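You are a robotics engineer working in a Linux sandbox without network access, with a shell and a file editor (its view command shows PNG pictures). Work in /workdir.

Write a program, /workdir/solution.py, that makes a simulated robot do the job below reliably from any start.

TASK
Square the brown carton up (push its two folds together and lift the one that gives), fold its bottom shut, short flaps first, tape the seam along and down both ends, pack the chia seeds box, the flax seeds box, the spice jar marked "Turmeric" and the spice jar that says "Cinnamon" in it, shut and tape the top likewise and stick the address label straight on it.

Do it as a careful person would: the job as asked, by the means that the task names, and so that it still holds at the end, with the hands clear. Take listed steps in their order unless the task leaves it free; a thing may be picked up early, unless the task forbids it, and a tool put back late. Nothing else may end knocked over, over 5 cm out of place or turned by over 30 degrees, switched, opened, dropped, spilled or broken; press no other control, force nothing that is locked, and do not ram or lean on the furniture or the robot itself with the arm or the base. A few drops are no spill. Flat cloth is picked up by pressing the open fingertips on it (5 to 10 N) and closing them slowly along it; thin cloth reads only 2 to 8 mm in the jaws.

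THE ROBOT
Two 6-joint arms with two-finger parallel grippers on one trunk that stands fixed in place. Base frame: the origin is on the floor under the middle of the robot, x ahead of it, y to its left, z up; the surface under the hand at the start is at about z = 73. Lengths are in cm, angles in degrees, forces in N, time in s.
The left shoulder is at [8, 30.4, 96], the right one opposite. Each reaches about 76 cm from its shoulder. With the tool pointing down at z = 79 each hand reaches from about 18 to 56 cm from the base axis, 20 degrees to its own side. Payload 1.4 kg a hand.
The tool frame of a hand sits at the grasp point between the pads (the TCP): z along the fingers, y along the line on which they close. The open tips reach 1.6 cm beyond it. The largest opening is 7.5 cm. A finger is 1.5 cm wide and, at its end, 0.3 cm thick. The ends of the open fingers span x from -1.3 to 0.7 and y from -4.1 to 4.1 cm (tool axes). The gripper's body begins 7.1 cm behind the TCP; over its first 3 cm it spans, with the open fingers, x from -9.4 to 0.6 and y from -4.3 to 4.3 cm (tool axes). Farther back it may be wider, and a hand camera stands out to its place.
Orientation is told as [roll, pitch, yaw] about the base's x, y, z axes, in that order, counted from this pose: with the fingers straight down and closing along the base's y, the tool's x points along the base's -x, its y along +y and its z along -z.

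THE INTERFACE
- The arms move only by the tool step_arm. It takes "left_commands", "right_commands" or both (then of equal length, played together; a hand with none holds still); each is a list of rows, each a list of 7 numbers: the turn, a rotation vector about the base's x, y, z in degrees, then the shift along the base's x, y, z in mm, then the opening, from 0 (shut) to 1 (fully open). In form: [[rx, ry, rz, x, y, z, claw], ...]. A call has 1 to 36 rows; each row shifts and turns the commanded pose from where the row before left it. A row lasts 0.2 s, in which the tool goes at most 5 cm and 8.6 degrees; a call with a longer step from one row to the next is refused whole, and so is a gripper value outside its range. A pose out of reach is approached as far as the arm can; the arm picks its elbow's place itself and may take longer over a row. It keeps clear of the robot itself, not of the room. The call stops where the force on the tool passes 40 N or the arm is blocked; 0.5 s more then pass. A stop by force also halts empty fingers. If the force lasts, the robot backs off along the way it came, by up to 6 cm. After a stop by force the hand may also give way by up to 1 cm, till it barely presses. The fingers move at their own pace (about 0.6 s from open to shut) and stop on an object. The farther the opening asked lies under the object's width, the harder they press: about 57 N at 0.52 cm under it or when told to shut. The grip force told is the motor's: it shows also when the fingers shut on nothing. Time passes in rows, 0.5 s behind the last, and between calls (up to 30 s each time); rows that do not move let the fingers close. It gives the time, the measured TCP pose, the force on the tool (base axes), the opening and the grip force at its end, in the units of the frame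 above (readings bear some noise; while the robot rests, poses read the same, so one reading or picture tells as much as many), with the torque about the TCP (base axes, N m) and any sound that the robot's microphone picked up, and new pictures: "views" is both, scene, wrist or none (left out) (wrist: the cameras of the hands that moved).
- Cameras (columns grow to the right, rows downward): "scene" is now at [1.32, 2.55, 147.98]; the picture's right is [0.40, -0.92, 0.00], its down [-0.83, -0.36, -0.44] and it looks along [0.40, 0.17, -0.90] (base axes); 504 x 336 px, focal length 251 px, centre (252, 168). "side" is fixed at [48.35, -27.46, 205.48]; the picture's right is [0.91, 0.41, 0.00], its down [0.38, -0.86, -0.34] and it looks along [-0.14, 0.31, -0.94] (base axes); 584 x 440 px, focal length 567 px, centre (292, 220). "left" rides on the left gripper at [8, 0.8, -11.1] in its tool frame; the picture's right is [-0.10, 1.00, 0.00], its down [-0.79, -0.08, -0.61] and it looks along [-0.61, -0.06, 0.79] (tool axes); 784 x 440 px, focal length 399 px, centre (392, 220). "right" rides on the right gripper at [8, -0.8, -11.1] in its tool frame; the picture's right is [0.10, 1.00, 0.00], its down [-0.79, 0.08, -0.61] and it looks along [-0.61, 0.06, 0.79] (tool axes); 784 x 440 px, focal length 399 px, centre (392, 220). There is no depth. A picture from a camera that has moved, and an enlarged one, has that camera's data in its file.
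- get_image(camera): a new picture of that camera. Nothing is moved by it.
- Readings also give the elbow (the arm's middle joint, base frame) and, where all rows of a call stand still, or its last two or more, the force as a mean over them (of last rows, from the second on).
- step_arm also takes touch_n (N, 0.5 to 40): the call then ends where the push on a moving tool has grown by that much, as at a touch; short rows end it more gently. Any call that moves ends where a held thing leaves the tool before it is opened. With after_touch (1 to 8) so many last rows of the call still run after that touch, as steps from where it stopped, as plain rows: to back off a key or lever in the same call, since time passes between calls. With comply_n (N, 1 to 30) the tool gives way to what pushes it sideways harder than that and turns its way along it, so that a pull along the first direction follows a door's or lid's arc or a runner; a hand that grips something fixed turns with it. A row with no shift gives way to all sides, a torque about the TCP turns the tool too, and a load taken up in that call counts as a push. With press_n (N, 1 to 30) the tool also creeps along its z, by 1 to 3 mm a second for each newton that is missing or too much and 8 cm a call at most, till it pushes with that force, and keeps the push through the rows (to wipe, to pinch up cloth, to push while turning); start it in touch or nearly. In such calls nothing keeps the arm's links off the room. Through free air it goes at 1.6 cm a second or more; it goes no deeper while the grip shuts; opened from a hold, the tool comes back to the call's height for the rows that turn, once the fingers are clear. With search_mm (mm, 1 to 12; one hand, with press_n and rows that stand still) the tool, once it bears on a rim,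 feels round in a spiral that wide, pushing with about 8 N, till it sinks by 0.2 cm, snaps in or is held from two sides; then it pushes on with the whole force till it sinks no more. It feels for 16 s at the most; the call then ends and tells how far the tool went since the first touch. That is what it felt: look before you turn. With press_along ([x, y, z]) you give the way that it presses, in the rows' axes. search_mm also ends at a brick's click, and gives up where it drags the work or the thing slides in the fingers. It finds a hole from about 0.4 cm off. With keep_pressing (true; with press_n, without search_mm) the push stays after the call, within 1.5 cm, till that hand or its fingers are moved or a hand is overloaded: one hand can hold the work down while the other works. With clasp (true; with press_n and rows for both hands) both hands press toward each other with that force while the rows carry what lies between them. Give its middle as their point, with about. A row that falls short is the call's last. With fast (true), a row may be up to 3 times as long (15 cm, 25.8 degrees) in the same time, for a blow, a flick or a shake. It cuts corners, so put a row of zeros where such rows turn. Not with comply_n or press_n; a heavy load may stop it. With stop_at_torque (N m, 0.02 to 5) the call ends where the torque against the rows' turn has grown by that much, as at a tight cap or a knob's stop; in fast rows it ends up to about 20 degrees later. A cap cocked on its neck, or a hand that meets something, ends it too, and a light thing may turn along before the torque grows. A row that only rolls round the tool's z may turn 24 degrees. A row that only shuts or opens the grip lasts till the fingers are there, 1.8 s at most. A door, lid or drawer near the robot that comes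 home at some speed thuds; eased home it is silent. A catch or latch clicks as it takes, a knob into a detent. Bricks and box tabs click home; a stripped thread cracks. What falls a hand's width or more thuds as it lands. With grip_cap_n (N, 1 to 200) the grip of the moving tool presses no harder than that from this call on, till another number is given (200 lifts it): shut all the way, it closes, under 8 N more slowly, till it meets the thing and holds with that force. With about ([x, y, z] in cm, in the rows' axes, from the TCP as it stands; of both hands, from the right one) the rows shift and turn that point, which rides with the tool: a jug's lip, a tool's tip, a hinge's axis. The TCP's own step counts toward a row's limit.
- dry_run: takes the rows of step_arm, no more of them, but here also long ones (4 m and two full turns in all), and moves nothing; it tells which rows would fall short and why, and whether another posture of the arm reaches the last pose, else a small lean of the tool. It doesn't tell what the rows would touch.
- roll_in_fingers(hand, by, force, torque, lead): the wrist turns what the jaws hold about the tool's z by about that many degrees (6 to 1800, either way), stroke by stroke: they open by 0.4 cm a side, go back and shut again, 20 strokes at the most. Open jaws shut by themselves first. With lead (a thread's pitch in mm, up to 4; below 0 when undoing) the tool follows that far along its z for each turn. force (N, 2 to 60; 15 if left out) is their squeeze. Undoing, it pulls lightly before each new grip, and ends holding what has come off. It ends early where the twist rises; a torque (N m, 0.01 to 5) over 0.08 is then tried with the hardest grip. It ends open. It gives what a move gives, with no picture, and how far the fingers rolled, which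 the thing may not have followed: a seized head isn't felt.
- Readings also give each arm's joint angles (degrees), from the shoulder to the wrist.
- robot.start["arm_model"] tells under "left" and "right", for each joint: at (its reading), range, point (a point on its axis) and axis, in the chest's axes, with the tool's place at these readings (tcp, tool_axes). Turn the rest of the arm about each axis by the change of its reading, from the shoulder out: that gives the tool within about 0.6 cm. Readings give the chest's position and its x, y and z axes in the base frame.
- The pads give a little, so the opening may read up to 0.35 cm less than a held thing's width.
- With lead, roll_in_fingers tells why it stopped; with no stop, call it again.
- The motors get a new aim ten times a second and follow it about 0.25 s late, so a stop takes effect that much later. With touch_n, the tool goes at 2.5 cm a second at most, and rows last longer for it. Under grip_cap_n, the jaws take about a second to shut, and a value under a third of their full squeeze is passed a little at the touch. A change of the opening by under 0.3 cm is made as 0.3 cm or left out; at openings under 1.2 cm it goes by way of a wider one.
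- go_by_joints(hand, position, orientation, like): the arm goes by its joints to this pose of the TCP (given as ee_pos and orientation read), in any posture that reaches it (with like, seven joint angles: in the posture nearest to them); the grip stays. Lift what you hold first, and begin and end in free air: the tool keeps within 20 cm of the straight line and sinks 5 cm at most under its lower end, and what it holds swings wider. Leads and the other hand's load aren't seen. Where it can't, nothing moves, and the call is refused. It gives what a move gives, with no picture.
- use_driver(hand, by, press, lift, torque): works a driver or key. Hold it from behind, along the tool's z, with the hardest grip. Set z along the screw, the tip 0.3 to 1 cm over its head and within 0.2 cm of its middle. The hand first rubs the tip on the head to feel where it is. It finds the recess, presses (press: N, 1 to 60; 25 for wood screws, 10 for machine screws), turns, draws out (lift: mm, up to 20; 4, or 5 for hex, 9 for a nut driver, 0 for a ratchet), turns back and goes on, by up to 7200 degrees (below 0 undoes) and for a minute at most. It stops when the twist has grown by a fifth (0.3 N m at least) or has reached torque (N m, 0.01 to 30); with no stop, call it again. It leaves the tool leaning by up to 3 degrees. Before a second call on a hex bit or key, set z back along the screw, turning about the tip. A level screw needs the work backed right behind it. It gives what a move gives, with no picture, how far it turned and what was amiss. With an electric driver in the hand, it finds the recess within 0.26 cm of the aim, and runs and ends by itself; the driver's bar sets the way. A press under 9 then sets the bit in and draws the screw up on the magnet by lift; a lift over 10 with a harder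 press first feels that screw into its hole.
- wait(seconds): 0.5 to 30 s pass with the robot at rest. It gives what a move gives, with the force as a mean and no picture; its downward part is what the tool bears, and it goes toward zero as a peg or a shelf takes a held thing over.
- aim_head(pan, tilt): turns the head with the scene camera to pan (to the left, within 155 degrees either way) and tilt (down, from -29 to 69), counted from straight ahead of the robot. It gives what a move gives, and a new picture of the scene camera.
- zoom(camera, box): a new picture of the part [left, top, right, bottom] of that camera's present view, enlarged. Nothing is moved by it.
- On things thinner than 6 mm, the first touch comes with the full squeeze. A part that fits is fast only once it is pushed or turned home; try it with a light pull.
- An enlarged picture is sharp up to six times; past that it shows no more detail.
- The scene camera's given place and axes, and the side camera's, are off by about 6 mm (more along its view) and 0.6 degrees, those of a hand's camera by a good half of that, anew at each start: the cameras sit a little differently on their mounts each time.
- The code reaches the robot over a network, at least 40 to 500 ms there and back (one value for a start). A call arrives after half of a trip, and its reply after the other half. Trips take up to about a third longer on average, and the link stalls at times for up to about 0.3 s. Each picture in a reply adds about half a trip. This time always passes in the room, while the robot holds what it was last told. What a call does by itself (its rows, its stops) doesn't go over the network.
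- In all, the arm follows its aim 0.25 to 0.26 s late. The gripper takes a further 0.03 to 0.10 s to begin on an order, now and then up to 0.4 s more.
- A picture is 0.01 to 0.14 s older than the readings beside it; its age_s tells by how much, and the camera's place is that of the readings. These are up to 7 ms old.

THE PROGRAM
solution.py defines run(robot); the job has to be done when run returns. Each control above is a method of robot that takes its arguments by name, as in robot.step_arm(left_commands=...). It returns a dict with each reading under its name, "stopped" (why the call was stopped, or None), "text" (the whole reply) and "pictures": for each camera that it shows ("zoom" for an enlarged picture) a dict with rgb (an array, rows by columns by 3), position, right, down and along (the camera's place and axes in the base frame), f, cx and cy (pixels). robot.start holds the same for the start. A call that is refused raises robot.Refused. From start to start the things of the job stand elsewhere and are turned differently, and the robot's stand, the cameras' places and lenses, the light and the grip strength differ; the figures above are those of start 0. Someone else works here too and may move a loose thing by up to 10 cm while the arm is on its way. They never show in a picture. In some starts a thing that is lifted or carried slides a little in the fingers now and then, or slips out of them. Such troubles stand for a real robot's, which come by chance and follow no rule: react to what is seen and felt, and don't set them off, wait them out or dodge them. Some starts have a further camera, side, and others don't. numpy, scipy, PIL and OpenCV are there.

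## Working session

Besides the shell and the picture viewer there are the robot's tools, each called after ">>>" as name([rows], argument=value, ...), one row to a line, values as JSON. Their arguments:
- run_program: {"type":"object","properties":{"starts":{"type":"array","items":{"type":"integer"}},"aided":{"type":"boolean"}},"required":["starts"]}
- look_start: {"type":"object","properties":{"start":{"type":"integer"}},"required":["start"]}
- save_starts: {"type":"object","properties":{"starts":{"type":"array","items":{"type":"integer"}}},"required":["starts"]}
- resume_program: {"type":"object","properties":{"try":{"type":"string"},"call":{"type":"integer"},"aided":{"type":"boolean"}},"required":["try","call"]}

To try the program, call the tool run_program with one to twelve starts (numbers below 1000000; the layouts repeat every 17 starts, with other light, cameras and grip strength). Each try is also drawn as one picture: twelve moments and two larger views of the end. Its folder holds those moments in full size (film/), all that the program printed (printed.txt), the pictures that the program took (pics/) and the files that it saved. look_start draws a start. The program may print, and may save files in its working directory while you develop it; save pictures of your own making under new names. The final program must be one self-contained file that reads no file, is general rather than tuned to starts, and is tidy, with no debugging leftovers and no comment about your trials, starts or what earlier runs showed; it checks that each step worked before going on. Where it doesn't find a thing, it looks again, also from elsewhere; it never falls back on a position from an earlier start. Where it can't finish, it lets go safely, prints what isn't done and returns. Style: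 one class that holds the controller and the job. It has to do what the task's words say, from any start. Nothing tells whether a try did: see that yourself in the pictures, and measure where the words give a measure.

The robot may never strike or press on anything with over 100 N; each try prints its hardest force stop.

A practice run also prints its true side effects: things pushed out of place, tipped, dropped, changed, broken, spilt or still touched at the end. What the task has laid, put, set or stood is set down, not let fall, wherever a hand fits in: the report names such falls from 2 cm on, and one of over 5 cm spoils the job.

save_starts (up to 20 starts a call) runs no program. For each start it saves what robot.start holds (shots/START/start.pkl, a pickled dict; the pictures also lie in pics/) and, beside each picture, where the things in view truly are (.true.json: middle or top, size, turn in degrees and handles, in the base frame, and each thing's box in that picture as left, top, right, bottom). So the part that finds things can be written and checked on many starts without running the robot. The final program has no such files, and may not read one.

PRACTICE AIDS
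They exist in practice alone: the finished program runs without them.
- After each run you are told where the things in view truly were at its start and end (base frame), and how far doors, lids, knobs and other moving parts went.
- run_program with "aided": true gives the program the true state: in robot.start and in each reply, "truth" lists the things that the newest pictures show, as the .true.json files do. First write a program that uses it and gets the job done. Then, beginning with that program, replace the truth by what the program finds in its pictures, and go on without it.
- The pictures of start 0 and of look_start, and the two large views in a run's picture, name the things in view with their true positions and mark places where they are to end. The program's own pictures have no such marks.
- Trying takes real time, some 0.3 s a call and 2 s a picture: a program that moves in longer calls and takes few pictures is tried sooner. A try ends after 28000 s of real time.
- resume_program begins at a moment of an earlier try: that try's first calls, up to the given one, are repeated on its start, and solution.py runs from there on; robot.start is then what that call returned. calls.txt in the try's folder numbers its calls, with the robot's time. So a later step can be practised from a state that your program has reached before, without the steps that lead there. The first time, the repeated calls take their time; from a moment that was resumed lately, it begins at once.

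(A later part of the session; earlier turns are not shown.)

```bash
cd /workdir && cat src/c_control.py src/m_job.py
```

```text
class CartonPacker:
    """Controls the two arms and does the job."""

    def __init__(self, robot):
        self.robot = robot
        self.reading = robot.start
        self.random = np.random.default_rng(0)
        self.heard = ''
        self.whim = 0  # how far choices may stray from the best, so that a second try differs from the first
        # What the calibration finds: the joints' offsets and give under load, and how bases and cameras sit.
        self.errors = {hand: np.zeros(10) for hand in SIDE}
        self.base_error = {hand: np.eye(4) for hand in SIDE}
        self.mount_error = {hand: np.eye(4) for hand in SIDE}
        self.head_error = np.eye(4)
        self.head = None
        # What each arm was last told: as the controller knows it, and as pose and wrench in the room.
        self.told = {hand: self.read_pose(hand) for hand in SIDE}
        self.aim = {hand: (self.hand_pose(hand), np.zeros(6)) for hand in SIDE}
        self.opening = {hand: self.reading[hand + '_gripper_width'] for hand in SIDE}
        self.load = {hand: None for hand in SIDE}
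        # Obstacles by name, each a list of boxes.
        self.solids = {
            'table': [box(np.eye(4), (10, -120, 50), (150, 120, TABLE))],
            'robot': [box(np.eye(4), (-30, -43, 80), (17.3, 43, 89.5)), box(np.eye(4), (-14, -5, 88), (0, 5, 145)),
                      box(np.eye(4), (-14, -11, 139), (7, 11, 160))],
            'room': [box(np.eye(4), (-30, 68, 50), (150, 120, 200)), box(np.eye(4), (80, -120, 50), (150, 120, 200))],
            'unknown': [box(np.eye(4), (10, -120, 50), (150, 120, 83)), box(np.eye(4), (62, -12, 50), (99, 60, 105))]}
        self.carton = None
        self.things = {}
        self.wood = None
        self.table_edge = None
        self.gun_home = self.gun_rest = None
        self.label_plan = None
        self.packed = {}

    # ------------------------------------------------------------ readings and kinematics

    def call(self, name, **arguments):
        reply = getattr(self.robot, name)(**arguments)
        if 'left_ee_pos' in reply:
            self.reading = reply
        self.heard += ''.join(line for line in reply['text'].splitlines() if line.startswith('heard'))
        return reply

    def read_pose(self, hand):
        rotation = Rotation.from_euler('xyz', self.reading[hand + '_orientation'], degrees=True).as_matrix()
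        return pose(rotation @ DOWN, self.reading[hand + '_ee_pos'])

    @staticmethod
    def joint_error(hand, angles, errors):
        return errors[:6] + np.r_[0, errors[6:10], 0] * own_weight(hand, angles)

    def hand_angles(self, hand):
        angles = inverse(hand, self.read_pose(hand))[0]
        return angles + self.joint_error(hand, angles, self.errors[hand])

    def pose_at(self, hand, angles):
        return self.base_error[hand] @ forward(hand, angles)[0]

    def hand_pose(self, hand):
        """Where the hand truly is."""
        return self.pose_at(hand, self.hand_angles(hand))

    def fingertip(self, hand):
        return apply(self.hand_pose(hand), TIP * Z)

    def width(self, hand):
        return self.reading[hand + '_gripper_width']

    def solve(self, hand, frames):
        """True joint angles for poses, and their margin to the limits and to full stretch in degrees."""
        angles, slack = inverse(hand, np.linalg.inv(self.base_error[hand]) @ frames)
        read = angles - self.errors[hand][:6]
        margin = np.minimum(read - LOWER - (0, 0, 0, 0, 6, 0), UPPER - (0, 0, 0, 0, 6, 0) - read).min(-1)
        return angles, np.minimum(margin, 8 * slack)

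    def aimed_angles(self, hand):
        return self.solve(hand, self.aim[hand][0])[0]

    # ------------------------------------------------------------ keeping clear

    def balls(self, hand, angles=None, opening=None):
        angles = self.aimed_angles(hand) if angles is None else angles
        opening = self.opening[hand] if opening is None else opening
        load = self.load[hand]['balls'] if self.load[hand] else np.zeros((0, 4))
        centres, radii = arm_balls(hand, angles, opening, load)
        return apply(self.base_error[hand], centres), radii

    def obstacles(self, without=()):
        solids = dict(self.solids)
        if self.carton and 'carton' not in without:
            solids.update({name: [panel] for name, panel in carton_panels(self.carton).items()})
            solids['packed'] = [goods_solid(name in JARS, self.carton['frame'] @ place) for name, place in self.packed.items()]
        return [solid for name, group in solids.items() if name not in without for solid in group]

    def clearance(self, hand, angles, obstacles, opening=None, tips=0, other=None):
        """The room around an arm in each posture; so many balls from each fingertip up do not count.

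        other holds the other arm's balls, as it stands if left out; () leaves that arm out.
        """
        centres, radii = self.balls(hand, angles, opening)
        centres, radii = centres[..., 2 * tips:, :], radii[2 * tips:]
        room = np.full(centres.shape[:-2], 9.)
        flat = centres.reshape(-1, 3)
        low, high = flat.min(0) - 9, flat.max(0) + 9
        for solid in obstacles:
            extent = corners(solid).reshape(-1, 3)
            if (extent.max(0) > low).all() and (extent.min(0) < high).all():
                room = np.minimum(room, (box_distance(centres[..., :-2, :], solid) - radii[:-2]).min(-1))
        other = self.along(OTHER[hand], self.aim[OTHER[hand]][0]) if other is None else other
        own = (centres[..., -4:, :], radii[-4:] - .5)
        pairs = [(centres[..., :-13, :], radii[:-13], *own)] + ([(centres, widened(radii), *other)] if other else [])
        for mine, my_radii, theirs, their_radii in pairs:
            square = ((mine**2).sum(-1)[..., :, None] + (theirs**2).sum(-1)[..., None, :]
                      - 2 * mine @ np.swapaxes(theirs, -1, -2))
            gaps = np.sqrt(np.maximum(square, 0)) - my_radii[:, None] - their_radii
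            room = np.minimum(room, gaps.min((-1, -2)) - .5)
        return room

    def rate(self, hand, candidates, obstacles, **options):
        """How comfortably the arm passes each row of poses: below 0 it cannot, 1 is ample."""
        angles, margin = self.solve(hand, candidates)
        jump = abs(np.diff(angles, axis=1)).max((1, 2), initial=0)
        rating = np.minimum(np.minimum((margin.min(1) - 1) / 8, (100 - jump) / 20), 1.)
        hopeful = np.flatnonzero(rating > -.5)
        for part in np.array_split(hopeful, len(hopeful) * candidates.shape[1] // 1500 + 1):
            if len(part):
                room = self.clearance(hand, angles[part], obstacles, **options).min(1)
                rating[part] = np.minimum(rating[part], room / 1.2)
        return rating

    def permitted(self, ways):
        """Whether the controller, which has its own measure of the robot's bulk, would let hands follow ways."""
        rows, lead_in, length = {}, 8, max(map(len, ways.values()))
        for hand, way in ways.items():
            frames = self.commands(hand, [with_wrench(waypoint) for waypoint in (*way, *[way[-1]] * (length - len(way)))])
            approach = forward(hand, np.linspace(*inverse(hand, np.array([self.told[hand], frames[0]]))[0], lead_in))[0]
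            rows[hand + '_commands'] = [[*row, .5] for row in steps_between(np.concatenate([approach, frames])).tolist()]
        short = re.findall(r'fall short: row ([\d, ]+)', self.call('dry_run', **rows)['text'])
        return all(int(numbers.split()[-1]) < lead_in for numbers in short)

    def best(self, what, rating, cost=0, ways_of=None):
        """The index of the best of the rated ways to do something; ways_of gives the hands' ways for a dry run."""
        merit, rating = rating - cost + self.whim * self.random.uniform(size=len(rating)), rating.copy()
        for _ in range(40):
            if rating.max() <= -.15:
                break
            index = int(np.argmax(np.where(rating > min(.2, rating.max() - .05), merit, -np.inf)))
            if ways_of is None or self.permitted(ways_of(index)):
                return index
            rating[index] = -1
        raise Trouble('found no way to ' + what)

    def best_plan(self, what, plans):
        return plans[self.best(what, *np.array([(plan['rating'], plan['cost']) for plan in plans]).T)]

    def choose(self, what, hand, candidates, obstacles, cost=0, ways_of=None, **options):
        return candidates[self.best(what, self.rate(hand, candidates, obstacles, **options), cost, ways_of)]

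    def along(self, hand, frames, opening=None):
        """An arm's balls at each of some poses."""
        centres, radii = self.balls(hand, self.solve(hand, frames)[0], opening)
        return centres, widened(radii)

    def plan(self, hand, start, goal, obstacles):
        """Joint angles at the corners of a free way (two trees of postures grown towards each other)."""
        weights = np.array([.7, .7, .6, .4, .35, .25])
        ends = np.array([start, goal])
        end_room = self.clearance(hand, ends, obstacles) - .25

        def free(a, b):
            steps = int(np.linalg.norm((b - a) * weights) / 1.2) + 2
            way = a + (b - a) * np.linspace(0, 1, steps)[:, None]
            from_ends = np.linalg.norm((way[:, None] - ends) * weights, axis=-1)
            needed = np.minimum((end_room + .12 * np.maximum(from_ends - 2, 0)).min(1), 2.5)
            same_posture = abs(self.solve(hand, self.pose_at(hand, way))[0] - way).max() < 2
            return same_posture and (self.clearance(hand, way, obstacles) >= needed).all()

        way = [start, goal] if free(start, goal) else None
        trees = [[[start]], [[goal]]]
        low, high = LOWER + self.errors[hand][:6] + 8, UPPER + self.errors[hand][:6] - 8
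        for attempt in range(1500):
            if way:
                break
            grown, met = trees[attempt % 2], trees[1 - attempt % 2]
            spread = self.random.uniform(8, 50)
            wish = start + (goal - start) * self.random.uniform() + self.random.normal(0, spread, 6) + (0, -10, 0, 0, 0, 0)
            wish = np.clip(wish, low + (0, 0, 15, 0, 8, 0), high - (0, 0, 0, 0, 8, 0))
            branch = min(grown, key=lambda b: np.linalg.norm((b[-1] - wish) * weights))
            wish = branch[-1] + (wish - branch[-1]) * min(1, 35 / np.linalg.norm((wish - branch[-1]) * weights))
            if free(branch[-1], wish):
                grown.append(branch + [wish])
                for twig in sorted(met, key=lambda b: np.linalg.norm((b[-1] - wish) * weights))[:2]:
                    if free(wish, twig[-1]):
                        way = (grown[-1] + twig[::-1])[::-1 if attempt % 2 else 1]
                        break
        if not way:
            raise Trouble(f'found no free way for the {hand} arm')
        for _ in range(12 if len(way) > 2 else 0):
            a, b = np.sort(self.random.uniform(-.5, len(way) - .5, 2)).clip(0, len(way) - 1)
            first, last = (way[int(t)] + (way[math.ceil(t)] - way[int(t)]) * (t % 1) for t in (a, b))
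            if math.ceil(b) - int(a) > 1 and free(first, last):
                way = way[:math.ceil(a)] + [first, last] + way[int(b) + 1:]
        return way

    # ------------------------------------------------------------ moving

    def follow(self, ways, step=2., hold=1, openings=None, **options):
        """Leads hands through waypoints, each a pose or (pose, wrench that the hand exerts about its TCP).

        The joints are soft, so a wrench is made by aiming each joint as far beyond its place as it will give.
        """
        traces = {hand: [self.aim[hand]] for hand in ways}
        for waypoints in zip(*ways.values()):
            legs, count = {}, 1
            for hand, waypoint in zip(ways, waypoints):
                first, pushed = traces[hand][-1]
                last, push = with_wrench(waypoint)
                turned, moved = between(first, last), last[:3, 3] - first[:3, 3]
                legs[hand] = first, pushed, turned, moved, push - pushed
                effort = np.linalg.norm((push - pushed) * (1, 1, 1, .05, .05, .05))
                count = max(count, math.ceil(np.linalg.norm(moved) / step + effort / 2.5 - 1e-6),
                            math.ceil(np.linalg.norm(turned) / min(7, 3 + 2 * step) + effort / 5 - 1e-6))
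            for hand, (first, pushed, turned, moved, more) in legs.items():
                traces[hand] += [(pose(spin(turned * t) @ first[:3, :3], first[:3, 3] + moved * t), pushed + more * t)
                                 for t in np.arange(1, count + 1) / count]
        self.opening.update(openings or {})
        targets = {hand: self.commands(hand, trace[1:] + trace[-1:] * hold) for hand, trace in traces.items()}
        reply = self.send(targets, options)
        self.aim.update({hand: trace[-1] for hand, trace in traces.items()})
        return reply

    def commands(self, hand, trace):
        """The poses to tell the controller so that the hand takes the poses and exerts the wrenches."""
        frames, wrenches = np.array([t[0] for t in trace]), np.array([t[1] for t in trace])
        angles, margin = self.solve(hand, frames)
        if margin.min() < -10:
            raise Trouble(f'the {hand} arm cannot reach that far')
        if self.load[hand]:
            lift = self.load[hand]['weight'] * Z
            wrenches[:, :3] += lift
            wrenches[:, 3:] += np.cross(frames[:, :3, :3] @ self.load[hand]['centre'], lift)
        angles = angles + joint_torques(hand, angles, wrenches) / STIFFNESS \
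            - self.joint_error(hand, angles, self.errors[hand])
        return forward(hand, np.clip(angles, LOWER + (.5, .5, 16, .5, 2, .5), UPPER - (.5, .5, .5, .5, 2, .5)))[0]

    def send(self, targets, options):
        """Turns the poses into rows and plays them."""
        moves = {hand: steps_between(np.array([self.told[hand], *frames])) for hand, frames in targets.items()}
        splits = np.max([np.maximum(np.linalg.norm(move[:, :3], axis=1) / 8.4, np.linalg.norm(move[:, 3:], axis=1) / 49)
                         for move in moves.values()], 0).astype(int) + 1
        rows = {hand: [[*row, min(1., self.opening[hand] / FULL_OPENING)]
                       for row in np.repeat(move / splits[:, None], splits, 0).round(5).tolist()]
                for hand, move in moves.items()}
        total = int(splits.sum())
        for part in np.array_split(np.arange(total), math.ceil(total / 36)):
            reply = self.call('step_arm', **{hand + '_commands': rows[hand][part[0]:part[-1] + 1] for hand in rows},
                              **options)
            if reply['stopped'] or 'out of reach' in reply['text']:
                for hand in rows:
                    self.stay(hand)
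                raise Trouble('an arm was stopped: ' + str(reply['stopped'] or 'out of reach'))
        self.told.update({hand: frames[-1] for hand, frames in targets.items()})
        return reply

    def stay(self, hand):
        """Tells a stopped arm to stay where it is, so that its aim is known again."""
        self.told[hand], self.aim[hand] = self.read_pose(hand), (self.hand_pose(hand), np.zeros(6))
        with contextlib.suppress(self.robot.Refused):
            self.call('go_by_joints', hand=hand, position=self.reading[hand + '_ee_pos'],
                      orientation=self.reading[hand + '_orientation'], like=self.reading[hand + '_joint angles'])

    def move(self, hand, *waypoints, opening=None, **options):
        return self.follow({hand: waypoints}, openings=None if opening is None else {hand: opening}, **options)

    def grip(self, hand, opening, hold=3, **options):
        return self.move(hand, self.aim[hand], opening=opening, hold=hold, **options)

    def steer(self, hand, frames, step=1.):
        """Leads a hand through poses, the first in free air, and makes up at each for its lag. Returns that correction."""
        correction = np.eye(4)
        for frame, limit in zip(frames, itertools.chain([3], itertools.repeat(1.4))):
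            self.move(hand, frame @ correction, step=step, hold=2)
            lag = np.linalg.inv(self.hand_pose(hand)) @ frame
            self.note('steer', frame[:3, :3] @ lag[:3, 3], between(self.hand_pose(hand), frame))
            if np.linalg.norm(apply(lag, TIP * Z) - TIP * Z) > limit:
                raise Trouble(f'something is in the way of the {hand} hand')
            correction = correction @ lag
        return correction

    def travel(self, hand, goal, opening=None, without=(), **options):
        """Takes a hand to a pose round all that is in its way."""
        if opening is not None and abs(opening - self.opening[hand]) > .05:
            self.grip(hand, opening, hold=1)
        angles = self.solve(hand, goal)[0]
        way = self.plan(hand, self.aimed_angles(hand), angles, self.obstacles(without))
        frames = []
        for a, b in zip(way, way[1:]):
            fine = self.pose_at(hand, a + (b - a) * np.linspace(0, 1, 12)[:, None])
            count = max(np.linalg.norm(np.diff(fine[:, :3, 3], axis=0), axis=1).sum() / 3.4,
                        np.linalg.norm(between(fine[:-1], fine[1:]), axis=1).sum() / 6, abs(b - a).max() / 7)
            if count > .01:
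                speeds = np.r_[.5, np.ones(math.ceil(count) - 1), .5]
                frames += list(self.pose_at(hand, a + (b - a) * (np.cumsum(speeds) / speeds.sum())[:, None]))
        return self.move(hand, *frames, goal, step=4.5, **options)

    def park(self, *hands):
        for hand in hands or SIDE:
            goal = standing(20, 55 * SIDE[hand], 60 * SIDE[hand], 100) @ pose(DOWN)
            if not np.allclose(goal, self.aim[hand][0], atol=.01):
                self.travel(hand, goal, hold=0)


    # ------------------------------------------------------------ the job

    def set_upright(self, place):
        """Stands the lying carton up at a place."""
        for _ in range(3):
            if not lying(self.carton):
                return
            if abs(self.carton['skew'] - 90) > 12:
                self.square_up()
            self.align_carton()
            before = self.carton
            self.stand_up(*self.free_place(*place))
            self.check_carton(before, flaps=5)
        raise Trouble('the carton does not stand')

    def lay_over(self):
        """Tips the carton, whose upper end is taped shut, on to its side."""
        for _ in range(3):
            if lying(self.carton):
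                return
            self.place_carton(*self.free_place(*TAPING_PLACE))
            before = self.carton
            self.tumble_carton(49.5, self.free_place(46, -16, -90)[1])
            self.check_carton(before, skew=0)
        raise Trouble('the carton does not tip over')

    def back_off(self, hand):
        """Lets go of a flap and draws the hand a little away from all that it is near."""
        frame = self.aim[hand][0]
        if not self.load[hand] and self.opening[hand] == 0 and self.width(hand) > .1:
            self.grip(hand, min(self.width(hand) + 1.5, FULL_OPENING))
        directions = unit([Z, Z - frame[:3, 2], .2 * Z - frame[:3, 2], Z - X, Z + Y, Z - Y])
        ways = shift(directions[:, None] * np.array([1, 2.5, 4, 6])[:, None]) @ frame
        angles, margin = self.solve(hand, ways)
        room = np.minimum(self.clearance(hand, angles, self.obstacles()), 2).mean(1)
        if room.max() < 2 and margin.min(1).max() > 0:
            self.move(hand, *ways[np.argmax(room - 9 * (margin.min(1) < 0))], step=1.2)

    def put_down(self, hand):
        """Sets what a hand holds back where it was taken; the label stays in the fingers."""
        name = self.load[hand]['name']
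        if name == 'tape gun':
            self.lay_gun(self.gun_rest)
        elif name != 'label':
            down = self.load[hand]['taken']
            self.travel(hand, shift(6 * Z) @ down)
            self.move(hand, down, step=.8, hold=2)
            self.load[hand] = None
            self.grip(hand, 6.2)
            self.note_thing(name, self.things[name])
            self.move(hand, shift(7 * Z) @ down)

    def free_hands(self):
        """Stops all pushing, sets down what the hands hold and parks them."""
        self.follow({hand: [self.hand_pose(hand)] for hand in SIDE}, step=3)
        for hand in SIDE:
            if self.load[hand] and self.load[hand]['name'] != 'label' and self.width(hand) < 1:
                self.load[hand] = None
        for hand in sorted(SIDE, key=lambda hand: bool(self.load[hand])):
            self.back_off(hand)
        for hand in sorted(SIDE, key=lambda hand: bool(self.load[hand])):
            if self.load[hand]:
                self.put_down(hand)
            self.park(hand)

    def recover(self):
        """Frees the hands and looks where everything is now."""
        self.free_hands()
        if self.solids['unknown']:
            return
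        picture = self.overview()
        self.take_tone_of_wood(picture)
        peeled = self.label_plan and self.label_plan['peeled']
        self.find_things([name for name in THINGS if name not in self.packed and not (name == 'label' and peeled)], picture)
        self.search(self.find_gun, picture, self.solids['trays'][1][0][:3, 3])
        may_tip = self.carton['skew'] > 75 if lying(self.carton) else self.carton['upper'].min() > 80 and not self.packed
        self.find_carton(self.carton, *[tipped(self.carton, *WORK_SPOT[:2])] * bool(may_tip))

    def steps(self):
        def closing(end):
            return [(f'fold the short {end} flaps', self.shut_short_flaps), (f'fold the long {end} flaps', self.shut_long_flaps),
                    (f'tape the {end}', self.tape_shut)]

        return [('look the table over', self.survey), ('square the carton up', self.square_up),
                ('stand the carton bottom up', lambda: self.set_upright(FOLDING_PLACE)), *closing('bottom'),
                ('tip the carton over', self.lay_over), ('stand the carton upright', lambda: self.set_upright(PACKING_PLACE)),
                *((f'pack the {name}', lambda name=name: self.pack(name)) for name in PLACES), *closing('top'),
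                ('stick the label on', self.stick_label), ('put the tape gun back', self.return_gun),
                ('take the hands away', self.park)]

    def insist(self, step):
        """Tries a step a few times. Returns None once it has worked, else what went wrong."""
        for attempt in range(5):
            self.whim = .12 * attempt
            try:
                if attempt:
                    self.recover()
                step()
                return None
            except (Trouble, self.robot.Refused) as error:
                trouble = str(error)
                self.note('TROUBLE', trouble)
        return trouble

    def do_job(self):
        steps = self.steps()
        for index, (_, step) in enumerate(steps):
            trouble = self.insist(step)
            if trouble:
                self.insist(self.free_hands)
                print(f'Gave up: {trouble}. Not done:', ', '.join(name for name, _ in steps[index:]))
                return
        print('The carton is packed, taped and labelled.')
```

```bash
cd /workdir && cat src/i_fold.py && ls runs/087_start87 runs/087_start87/film | head -80
```

```text
    # ------------------------------------------------------------ folding the flaps

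    def with_flaps(self, angles, *walls):
        """The carton's states with these upper flaps at each of the angles."""
        chosen = np.isin(range(4), walls)
        return [dict(self.carton, upper=np.where(chosen, angle, self.carton['upper'])) for angle in angles]

    def fold_short_flaps(self, limit):
        """Pushes both short flaps in at once, so that the pushes cancel, as far as the limit allows."""
        first = self.carton['upper'][[RIGHT, LEFT]].min()
        pushed = np.linspace(first, limit, 10)
        angles = np.r_[first - 25, first - 25, pushed, np.linspace(limit, .55 * limit, 4)[1:], .55 * limit]
        lifts = np.r_[5, np.zeros(len(angles) - 2), 7]
        panels = moving_panels(self.with_flaps(np.maximum(angles, first), RIGHT, LEFT))
        lean, slant, roll = grid([20, 28, 35, 45], [-.1, .15, .35], [0, 30, -30, 60, -60, 90, -90, 180])
        ways, pushes, other = {}, {}, ()
        for hand, wall in ('left', LEFT), ('right', RIGHT):
            flaps = flap_frame(self.carton, wall, angles)
            inwards = wall_frames(self.carton)[wall][:3, 1]
            along = np.outer(sin(lean), inwards) - np.outer(cos(lean), Z) + np.outer(slant, self.carton['frame'][:3, 1])
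            tips = apply(flaps, (0, -.7, 5.3)) + np.outer(lifts, Z)
            grips = tool(along, -inwards, np.zeros(3)) @ turn(Z, roll)
            ways[hand] = self.choose('fold the short flaps', hand, shift(tips) @ grips[:, None],
                                     self.obstacles(['carton']) + list(panels.values()),
                                     abs(lean - 35) / 40 + abs(slant - .15) + abs(sin(roll)) / 2, opening=0, tips=8, other=other)
            other = self.along(hand, ways[hand], 0)
            forces = 4.5 * np.minimum((pushed - first) / 20, 1)[:, None] * flaps[2:12, :3, 1]
            pushes[hand] = [pushing(frame, force) for frame, force in zip(ways[hand][2:], forces)]
        for hand, way in ways.items():
            self.travel(hand, way[0], 0, hold=0)
        self.confirm_carton()
        self.follow({hand: way[1:2] for hand, way in ways.items()}, step=1.5)
        self.follow(pushes, step=.8)
        self.call('wait', seconds=8)
        self.follow({hand: way[12:] for hand, way in ways.items()}, step=1.5)
        self.carton, = self.with_flaps([.63 * limit], RIGHT, LEFT)

    def hold_short_flaps(self):
        """Presses both short flaps down with the open right fingers, on the near side of the seam. Returns the way out."""
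        across, lean, side = grid([-1.6, -2.2, -2.8], [10, 16, 22, 28], [1, -1])
        grips = tool(np.outer(sin(lean), Y) - np.outer(cos(lean), Z), np.outer(side, Y), np.outer(across, Y))
        ways = carton_top(self.carton) @ shift(np.outer([9, 4, 2, -.6], Z)) @ grips[:, None]
        panels = carton_panels(self.with_flaps([120], RIGHT, LEFT)[0])
        way = self.choose('hold the short flaps', 'right', ways, self.obstacles(['carton']) + list(panels.values()),
                          abs(across + 2.8) + abs(lean - 22) / 20, opening=FULL_OPENING, tips=2, other=())
        self.park('left')
        self.travel('right', way[0], FULL_OPENING, hold=0)
        self.move('right', way[1], way[2], pushing(way[3], -7 * Z), step=.8, hold=2)
        self.carton, = self.with_flaps([92], RIGHT, LEFT)
        return way[2::-1]

    def turn_flap(self, hand, wall, ways, rating, cost, gap, torque):
        """Pinches a flap and turns it about its crease, on which the hand presses; it is held a while to take the bend."""
        crease = flap_frame(self.carton, wall, 0)

        def turns(way):
            at = apply(np.linalg.inv(way[2]) @ crease, apply(np.linalg.inv(crease), way[2][:3, 3])[0] * X)
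            return [pushing(frame, -down * Z, at, -share * torque * crease[:3, 0])
                    for frame, down, share in zip(way[2:], [6] * 6 + [3, 0], [0] + [1] * 5 + [.4, 0])]

        way = ways[self.best('fold a flap', rating, cost, lambda k: {hand: [*ways[k], *turns(ways[k])]})]
        self.take_flap(hand, way, gap)
        self.move(hand, *turns(way)[:6])
        self.call('wait', seconds=6)
        self.move(hand, *turns(way)[6:])
        self.leave_flap(hand, way)

    def tuck_short_flap(self, wall):
        """Bends a short flap in between the long ones, where it keeps the open tube from shearing."""
        states = self.with_flaps(np.r_[np.linspace(self.carton['upper'][wall], 52, 6), 42, 30], wall)
        ways, rating, along, depth, lean = self.flap_grips('right', wall, states, 3.2)
        self.turn_flap('right', wall, ways, rating, abs(along) / 20 + depth / 5 + abs(lean) / 200, 3.2, 24)
        self.carton = states[-1]

    def fold_long_flap(self, wall):
        """Takes a long flap by its left end and turns it down."""
        first = self.carton['upper'][wall]
        gap = 3.2 if first < 20 else 2.4
        states = [dict(state, upper=np.maximum(state['upper'], (-90, 105, -90, 105)))
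                  for state in self.with_flaps(np.r_[np.linspace(first, 75, 6), 60, 45], wall)]
        ways, rating, along, depth, lean = self.flap_grips('left', wall, states, gap, brush=.3)
        rating = np.where((abs(along) > 5) & (along * lean < 0), rating, -1)
        self.turn_flap('left', wall, ways, rating, abs(abs(lean) - 62) / 60 + depth / 4 - abs(along) / 10, gap, 35)
        self.carton, = self.with_flaps([42], wall)

    def shut_short_flaps(self):
        """Folds both short flaps until they stay bent in far enough for the long ones to go over them."""
        for _ in range(7):
            if self.carton['upper'][[RIGHT, LEFT]].min() > 48:
                return
            if abs(wrap(yaw_of(self.carton['frame']) + 87, 180)) > 22:
                self.place_carton(*self.free_place(*FOLDING_PLACE))
            self.face_carton(-90)
            upright = [wall for wall in (RIGHT, LEFT) if self.carton['upper'][wall] < 16]
            if upright and self.carton['lower'].min() < 80:
                self.tuck_short_flap(upright[0])
            else:
                self.fold_short_flaps(102)
            self.check_carton(flaps=(3, 12, 3, 12))
        raise Trouble('the short flaps do not stay in')

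    def shut_long_flaps(self):
        """Turns the carton for taping and folds the long flaps over the short ones."""
        for _ in range(7):
            self.place_carton(*self.free_place(*TAPING_PLACE))
            near, right, far, left = self.carton['upper']
            if min(near, far) > 28 and near + far > 68:
                return
            if min(right, left) < 72 and max(near, far) < 20:
                way_out = self.hold_short_flaps()
                self.fold_long_flap(FAR)
                self.move('right', *way_out)
            else:
                self.fold_long_flap(NEAR if near < far else FAR)
            self.check_carton(flaps=(5, 6, 5, 6))
        raise Trouble('the long flaps do not stay in')
runs/087_start87:
calls.txt
end.pkl
film
film.png
log.txt
pics
printed.txt
solution.py
st_0067_00looktablover.pkl
st_0123_01squaup.pkl
st_0137_02stanbottup.pkl
st_0181_03foldshorbottflap.pkl
st_0229_04foldlongbottflap.pkl
st_0291_05tapebott.pkl
st_0463_06tipover.pkl
st_0477_07stanupri.pkl
st_0516_08packchiaseedbox.pkl
st_0538_09packflaxseedbox.pkl
st_0560_10packturmjar.pkl
st_0581_11packcinnjar.pkl

runs/087_start87/film:
00_0s.png
01_77s.png
02_249s.png
03_440s.png
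04_678s.png
05_868s.png
06_976s.png
07_1180s.png
08_1275s.png
09_1400s.png
10_1597s.png
11_1736s.png
```

View /workdir/runs/087_start87/film.png

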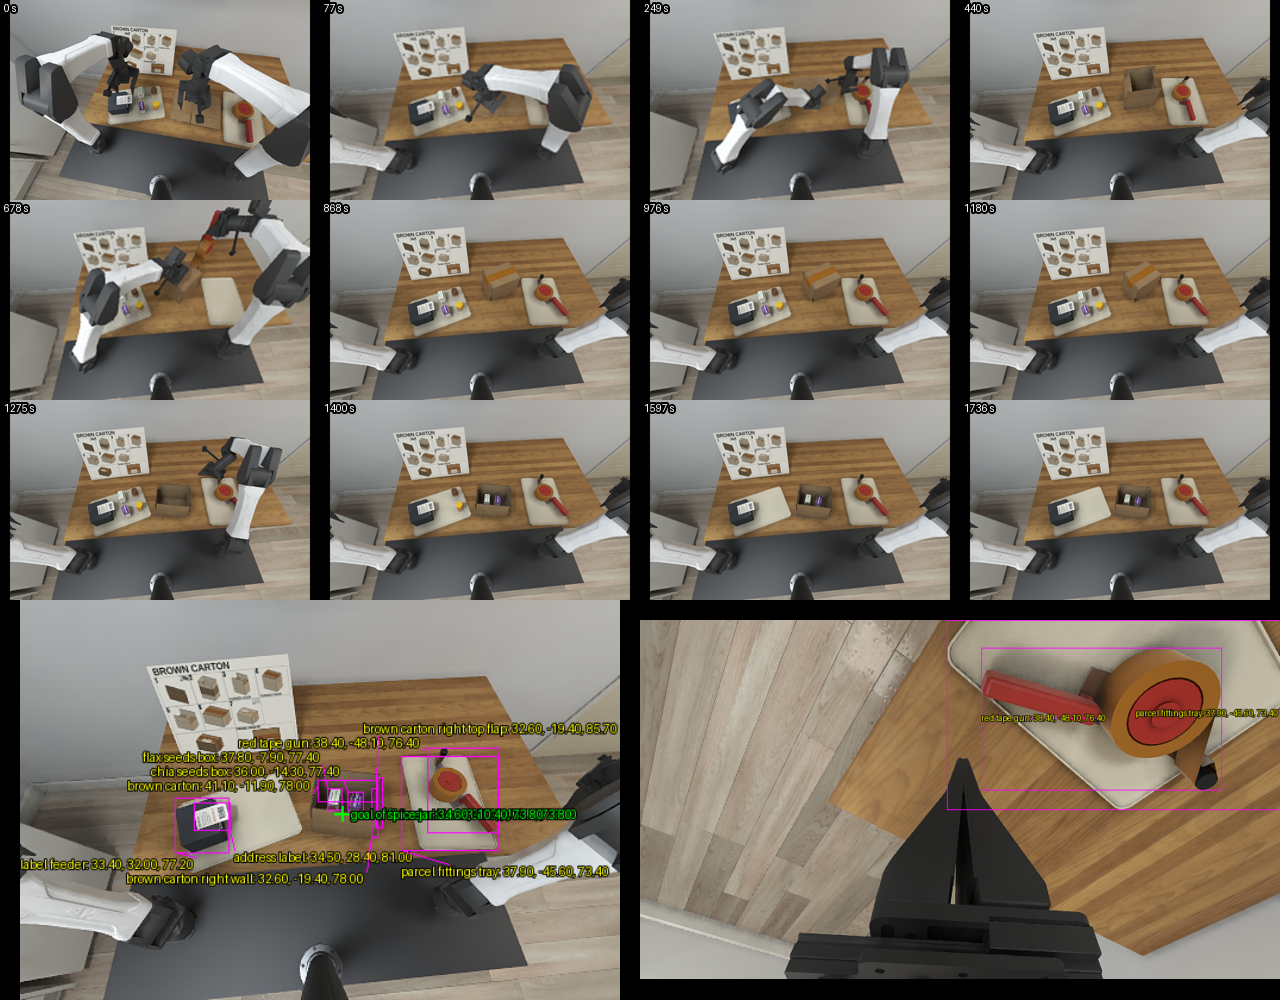

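```bash
cd /workdir && cat lg; sed -n '/^ *5[6-9][0-9]\b/p' runs/087_start87/calls.txt | cut -c1-220 | head -50; grep -n "" runs/087_start87/log.txt | sed -n '/pack the turmeric/,$p' | cut -c1-230 | head -120
```

```text
#!/bin/bash
# lg run_start from_pattern lines : compact log
sed -n "/$2/,\$p" /workdir/runs/$1/log.txt | grep -v "^   roll\|^   confirm\|^   overlap\|^   check\|^   width\|^   down" | sed 's/; the commanded pose.*//; s/"left joints allow.*//; s/\.\]/]/g; s/\. / /g; s/  */ /g' | cut -c1-${4:-190} | head -${3:-30}
560 1447.6 s get_image
561 1449.2 s step_arm
562 1454.2 s step_arm
563 1454.2 s get_image
564 1454.3 s zoom
565 1455.8 s step_arm
566 1457.7 s step_arm
567 1461.5 s step_arm
568 1463.2 s step_arm
569 1467.2 s step_arm
570 1468.4 s step_arm
571 1470.1 s step_arm
572 1471.9 s step_arm
573 1473.6 s step_arm
574 1475.2 s step_arm
575 1476.6 s step_arm
576 1477.7 s step_arm
577 1479.1 s step_arm
578 1481.3 s step_arm
579 1486.9 s step_arm
580 1486.9 s zoom
581 1488.6 s get_image
582 1492.6 s step_arm
583 1499.0 s step_arm
584 1502.7 s step_arm
585 1508.5 s step_arm
586 1508.5 s zoom
587 1510.4 s step_arm
588 1514.9 s step_arm
589 1515.7 s go_by_joints
590 1516.6 s go_by_joints
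591 1517.6 s step_arm
592 1519.7 s step_arm
593 1521.9 s step_arm
594 1528.1 s step_arm
595 1533.5 s step_arm
596 1533.5 s zoom
597 1533.6 s zoom
598 1533.7 s zoom
599 1533.8 s zoom
```

```bash
cd /workdir && ./lg 087_start87 "05 tape\|== 5\|tape the bottom" 110 260 | tail -100
```

```text
(no output)
```

```bash
cd /workdir && grep -n "^[^ ]" runs/087_start87/log.txt | cut -c1-200 | head -70; cat dev/wrap.py
```

```text
3:[67] 00looktablover t=152 real=254 cpu=33
13:[123] 01squaup t=330 real=493 cpu=40
17:[137] 02stanbottup t=364 real=545 cpu=43
27:[181] 03foldshorbottflap t=480 real=738 cpu=51
37:[229] 04foldlongbottflap t=606 real=933 cpu=58
56:[291] 05tapebott t=754 real=1274 cpu=64
80:[369] in ['lay_over', 'place_carton']
98:[423] in ['lay_over', 'place_carton']
110:[463] 06tipover t=1239 real=1766 cpu=133
114:[477] 07stanupri t=1273 real=1800 cpu=136
125:[516] 08packchiaseedbox t=1355 real=1886 cpu=140
132:[538] 09packflaxseedbox t=1398 real=1934 cpu=143
138:[560] 10packturmjar t=1446 real=1989 cpu=146
144:[581] 11packcinnjar t=1487 real=2037 cpu=148
147:[588] STOP ["left joints allow a turn about the tool's z of: [60.0, -170.0]", "right joints allow a turn about the tool's z of: [190.0, -50.0]", 'stops so far: 1, the hardest at 41 N', 'stopped in
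150:[590] in ['shut_short_flaps', 'fold_short_flaps', 'follow', 'send', 'send']
155:[611] STOP ["left joints allow a turn about the tool's z of: [60.0, -170.0]", "right joints allow a turn about the tool's z of: [0.0, -240.0]", 'stops so far: 2, the hardest at 43 N', 'stopped in 
158:[613] in ['shut_short_flaps', 'fold_short_flaps', 'follow', 'send', 'send']
163:[634] STOP ["left joints allow a turn about the tool's z of: [60.0, -170.0]", "right joints allow a turn about the tool's z of: [0.0, -240.0]", 'stops so far: 3, the hardest at 44 N', 'stopped in 
166:[636] in ['shut_short_flaps', 'fold_short_flaps', 'follow', 'send', 'send']
171:[657] STOP ["left joints allow a turn about the tool's z of: [60.0, -180.0]", "right joints allow a turn about the tool's z of: [190.0, -60.0]", 'stops so far: 4, the hardest at 44 N', 'stopped in
174:[659] in ['shut_short_flaps', 'fold_short_flaps', 'follow', 'send', 'send']
179:[680] STOP ["left joints allow a turn about the tool's z of: [60.0, -180.0]", "right joints allow a turn about the tool's z of: [220.0, -30.0]", 'stops so far: 5, the hardest at 44 N', 'stopped in
182:[682] in ['shut_short_flaps', 'fold_short_flaps', 'follow', 'send', 'send']
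184:Gave up: an arm was stopped: stopped in row 19 (right hand): the force on the tool passed its limit at 43 N (the readings are from after the stop); the commanded pose is now the measured one. Not 
import pickle, base64, zlib, time, traceback
np.set_printoptions(precision=2, suppress=True, linewidth=170)
def pack(o):
    if isinstance(o, dict):
        return {k: (('png', cv2.imencode('.png', v)[1].tobytes()) if k == 'rgb' else pack(v)) for k, v in o.items()}
    return type(o)(pack(v) for v in o) if isinstance(o, (list, tuple)) else o
def unpack(o):
    if isinstance(o, dict):
        return {k: (cv2.imdecode(np.frombuffer(v[1], np.uint8), 1) if k == 'rgb' else unpack(v)) for k, v in o.items()}
    return type(o)(unpack(v) for v in o) if isinstance(o, (list, tuple)) else o
def keep(name, o): pickle.dump(pack(o), open(name + '.pkl', 'wb'))
def fetch(name): return unpack(pickle.load(open(name, 'rb')))
class Dev(CartonPacker):
    def __init__(s, robot):
        super().__init__(robot); s.n = 0; s.truth = robot.start.get('truth', []); s.t0 = time.time()
        if STATE:
            d = unpack(pickle.loads(base64.b64decode(STATE))); [d.pop(k, None) for k in ('reading', 'verbose', 'first', 'last')]; s.__dict__.update(d); s.solids.setdefault('unknown', [])
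    def call(s, name, **a):
        r = super().call(name, **a); s.n += 1
        if 'truth' in r: s.truth = r['truth']
        if name == 'step_arm' and (r['stopped'] or 'out of reach' in r['text']):
            print(f'[{s.n}] STOP', [l for l in r['text'].splitlines() if not l.startswith(('left_', 'right_', 'clock', 'chest', 'head'))])
            for h in SIDE:
                if h + '_commands' in a:
                    print('  ', h, 'now', r[h + '_joint angles'], 'F', r[h + '_contact_force'])
                    if s.verbose: print(np.c_[np.arange(1, len(s.sent[h]) + 1), inverse(h, s.sent[h])[0], inverse(h, s.sent[h])[1]].round(0))
        return r
    verbose = False
    def send(s, targets, options):
        s.sent = targets; return super().send(targets, options)
    def state(s):
        d = {k: v for k, v in s.__dict__.items() if k not in ('robot', 'truth', 't0', 'last_rate', 'sent') and not callable(v)}
        d['reading'] = {k: v for k, v in s.reading.items() if k not in ('pictures', 'truth')}
        if d['head']: d['head'] = dict(d['head'], rgb=0 * d['head']['rgb'])
        return d
    def mark(s, tag):
        keep(f'st_{s.n:04d}_{tag}', s.state()); print(f"[{s.n}] {tag} t={s.reading['clock']:.0f} real={time.time()-s.t0:.0f} cpu={time.process_time():.0f}")
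    def true(s, name): return [t for t in s.truth if t['name'] == name]
    def tell(s, tag='', look=True):
        if look: s.call('get_image', camera='scene')
        print(f'[{s.n}]', tag, ' '.join((t['name'][13:].replace('bottom','B').replace('top','T').replace(' flap','').replace(' wall','W').replace(' ','')+'=%.0f'%t['now'] if 'now' in t else f"C={t['centre']} yaw {t['yaw']} tilt {t['tilt']}") for t in sorted(s.truth,key=lambda t:t['name']) if t['name'].startswith('brown') and 'inside' not in t['name'] and ('now' not in t or abs(t['now'])>1.5) and not t['name'].endswith(('back wall','left wall'))))
    def note(s, *a):
        if a[0] in ('m', 'SEARCH'): return s.mine(*a)
        if a[0] not in ('steer', 'probe', 'touch') or s.verbose: print('  ', *[('%.2f' % x if isinstance(x, float) else x) for x in a])
    def mine(s, tag='', q=0, c=None):
        c = c or s.carton; f = c['frame']
        print(f"  {tag} q={q:.2f} at {f[:3,3].round(1)} yaw {yaw_of(f):.1f} skew {c['skew']:.0f} up {c['upper'].round()}", end=' '); s.tell()
    def permitted(s, ways):
        r = super().permitted(ways)
        if not r: print('x', end='')
        return r
    def best(s, what, rating, cost=0, ways_of=None):
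        try: k = super().best(what, rating, cost, ways_of)
        except Trouble:
            if len(rating) == len(s.last_rate[-1]): s.why(2)
            raise
        if (s.verbose or rating[k] < -.05) and len(rating) == len(s.last_rate[-1]): print('  ' + what, f'ok {(rating>0).sum()}/{len(rating)}', end=''); s.why(pick=[k])
        return k
    first, last = 0, 99
    def steps(s):
        def wrapped(i, name, step):
            def go():
                try: step()
                except Trouble as e:
                    print(f'[{s.n}] in', [f.name for f in traceback.extract_tb(e.__traceback__)[1:] if f.name != '<lambda>']); raise
                s.mark('%02d' % i + ''.join(w[:4] for w in name.split() if w not in ('the', 'carton')))
            return name, go
        return [wrapped(i, *st) for i, st in enumerate(super().steps()) if s.first <= i <= s.last]
    def snap(s, scale=3):
        s.photo(s.carton['frame'][None, :3, 3], scale)
    def rate(s, hand, candidates, obstacles, **options):
        r = super().rate(hand, candidates, obstacles, **options); s.last_rate = hand, candidates, obstacles, options, r; return r
    def why(s, count=3, pick=None):
        hand, C, obstacles, options, r = s.last_rate
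        for k in (np.argsort(-r)[:count] if pick is None else pick):
            a, m = s.solve(hand, C[k]); room = s.clearance(hand, a, obstacles, **options); i = room.argmin(); t = 2 * options.get('tips', 0)
            c, rad = s.balls(hand, a, options.get('opening')); d = np.array([(box_distance(c, o) - rad)[i, t:-2] for o in obstacles]); j, ball = np.unravel_index(d.argmin(), d.shape)
            f = obstacles[j][0]; f = f[i] if f.ndim == 3 else f
            print(f'  why {hand} #{k} {r[k]:.2f}: margin {m.min():.0f}@{m.argmin()} q={a[m.argmin()].round()} jump {abs(np.diff(a,axis=0)).max(initial=0):.0f} room {room.min():.1f}@{i} (solid {d.min():.1f} ball {ball+t}/{len(rad)} at {c[i,ball+t].round()} box {f[:3,3].round()} {obstacles[j][1].round(1)}) z={C[k][i][:3,2]} x={C[k][i][:3,0]}')
def peek(b, hand, target, direction, dist=20, **o):
    """dev: points the hand camera at target from a direction"""
    n = 3000; R = np.random.default_rng(1)
    d = unit(unit(direction) + R.normal(0, .15, (n, 3))); eye = target + d * dist
    cam = tool(-d, R.normal(size=(n, 3)), eye - TIP * d)
    F = cam @ turn(Y, 25) @ shift((-8, 0, 11.1))
    r = b.rate(hand, F[:, None], b.obstacles())
    k = np.argmax(np.minimum(r, .8) + d @ unit(direction) * 5 - abs(b.solve(hand, F)[0] - b.aimed_angles(hand)).max(1) / 900)
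    return b.travel(hand, F[k], hold=2, views='wrist')['pictures'][hand]
def full(b, tag):
    b.call('get_image', camera='scene')
    print(tag, ' '.join(t['name'][13:].replace('bottom','B').replace('top','T').replace(' flap','').replace(' wall','W').replace(' ','')+'=%.1f'%t['now'] if 'now' in t else f"C={t['centre']} yaw {t['yaw']}" for t in sorted(b.truth,key=lambda t:t['name']) if t['name'].startswith('brown') and 'inside' not in t['name']))
```

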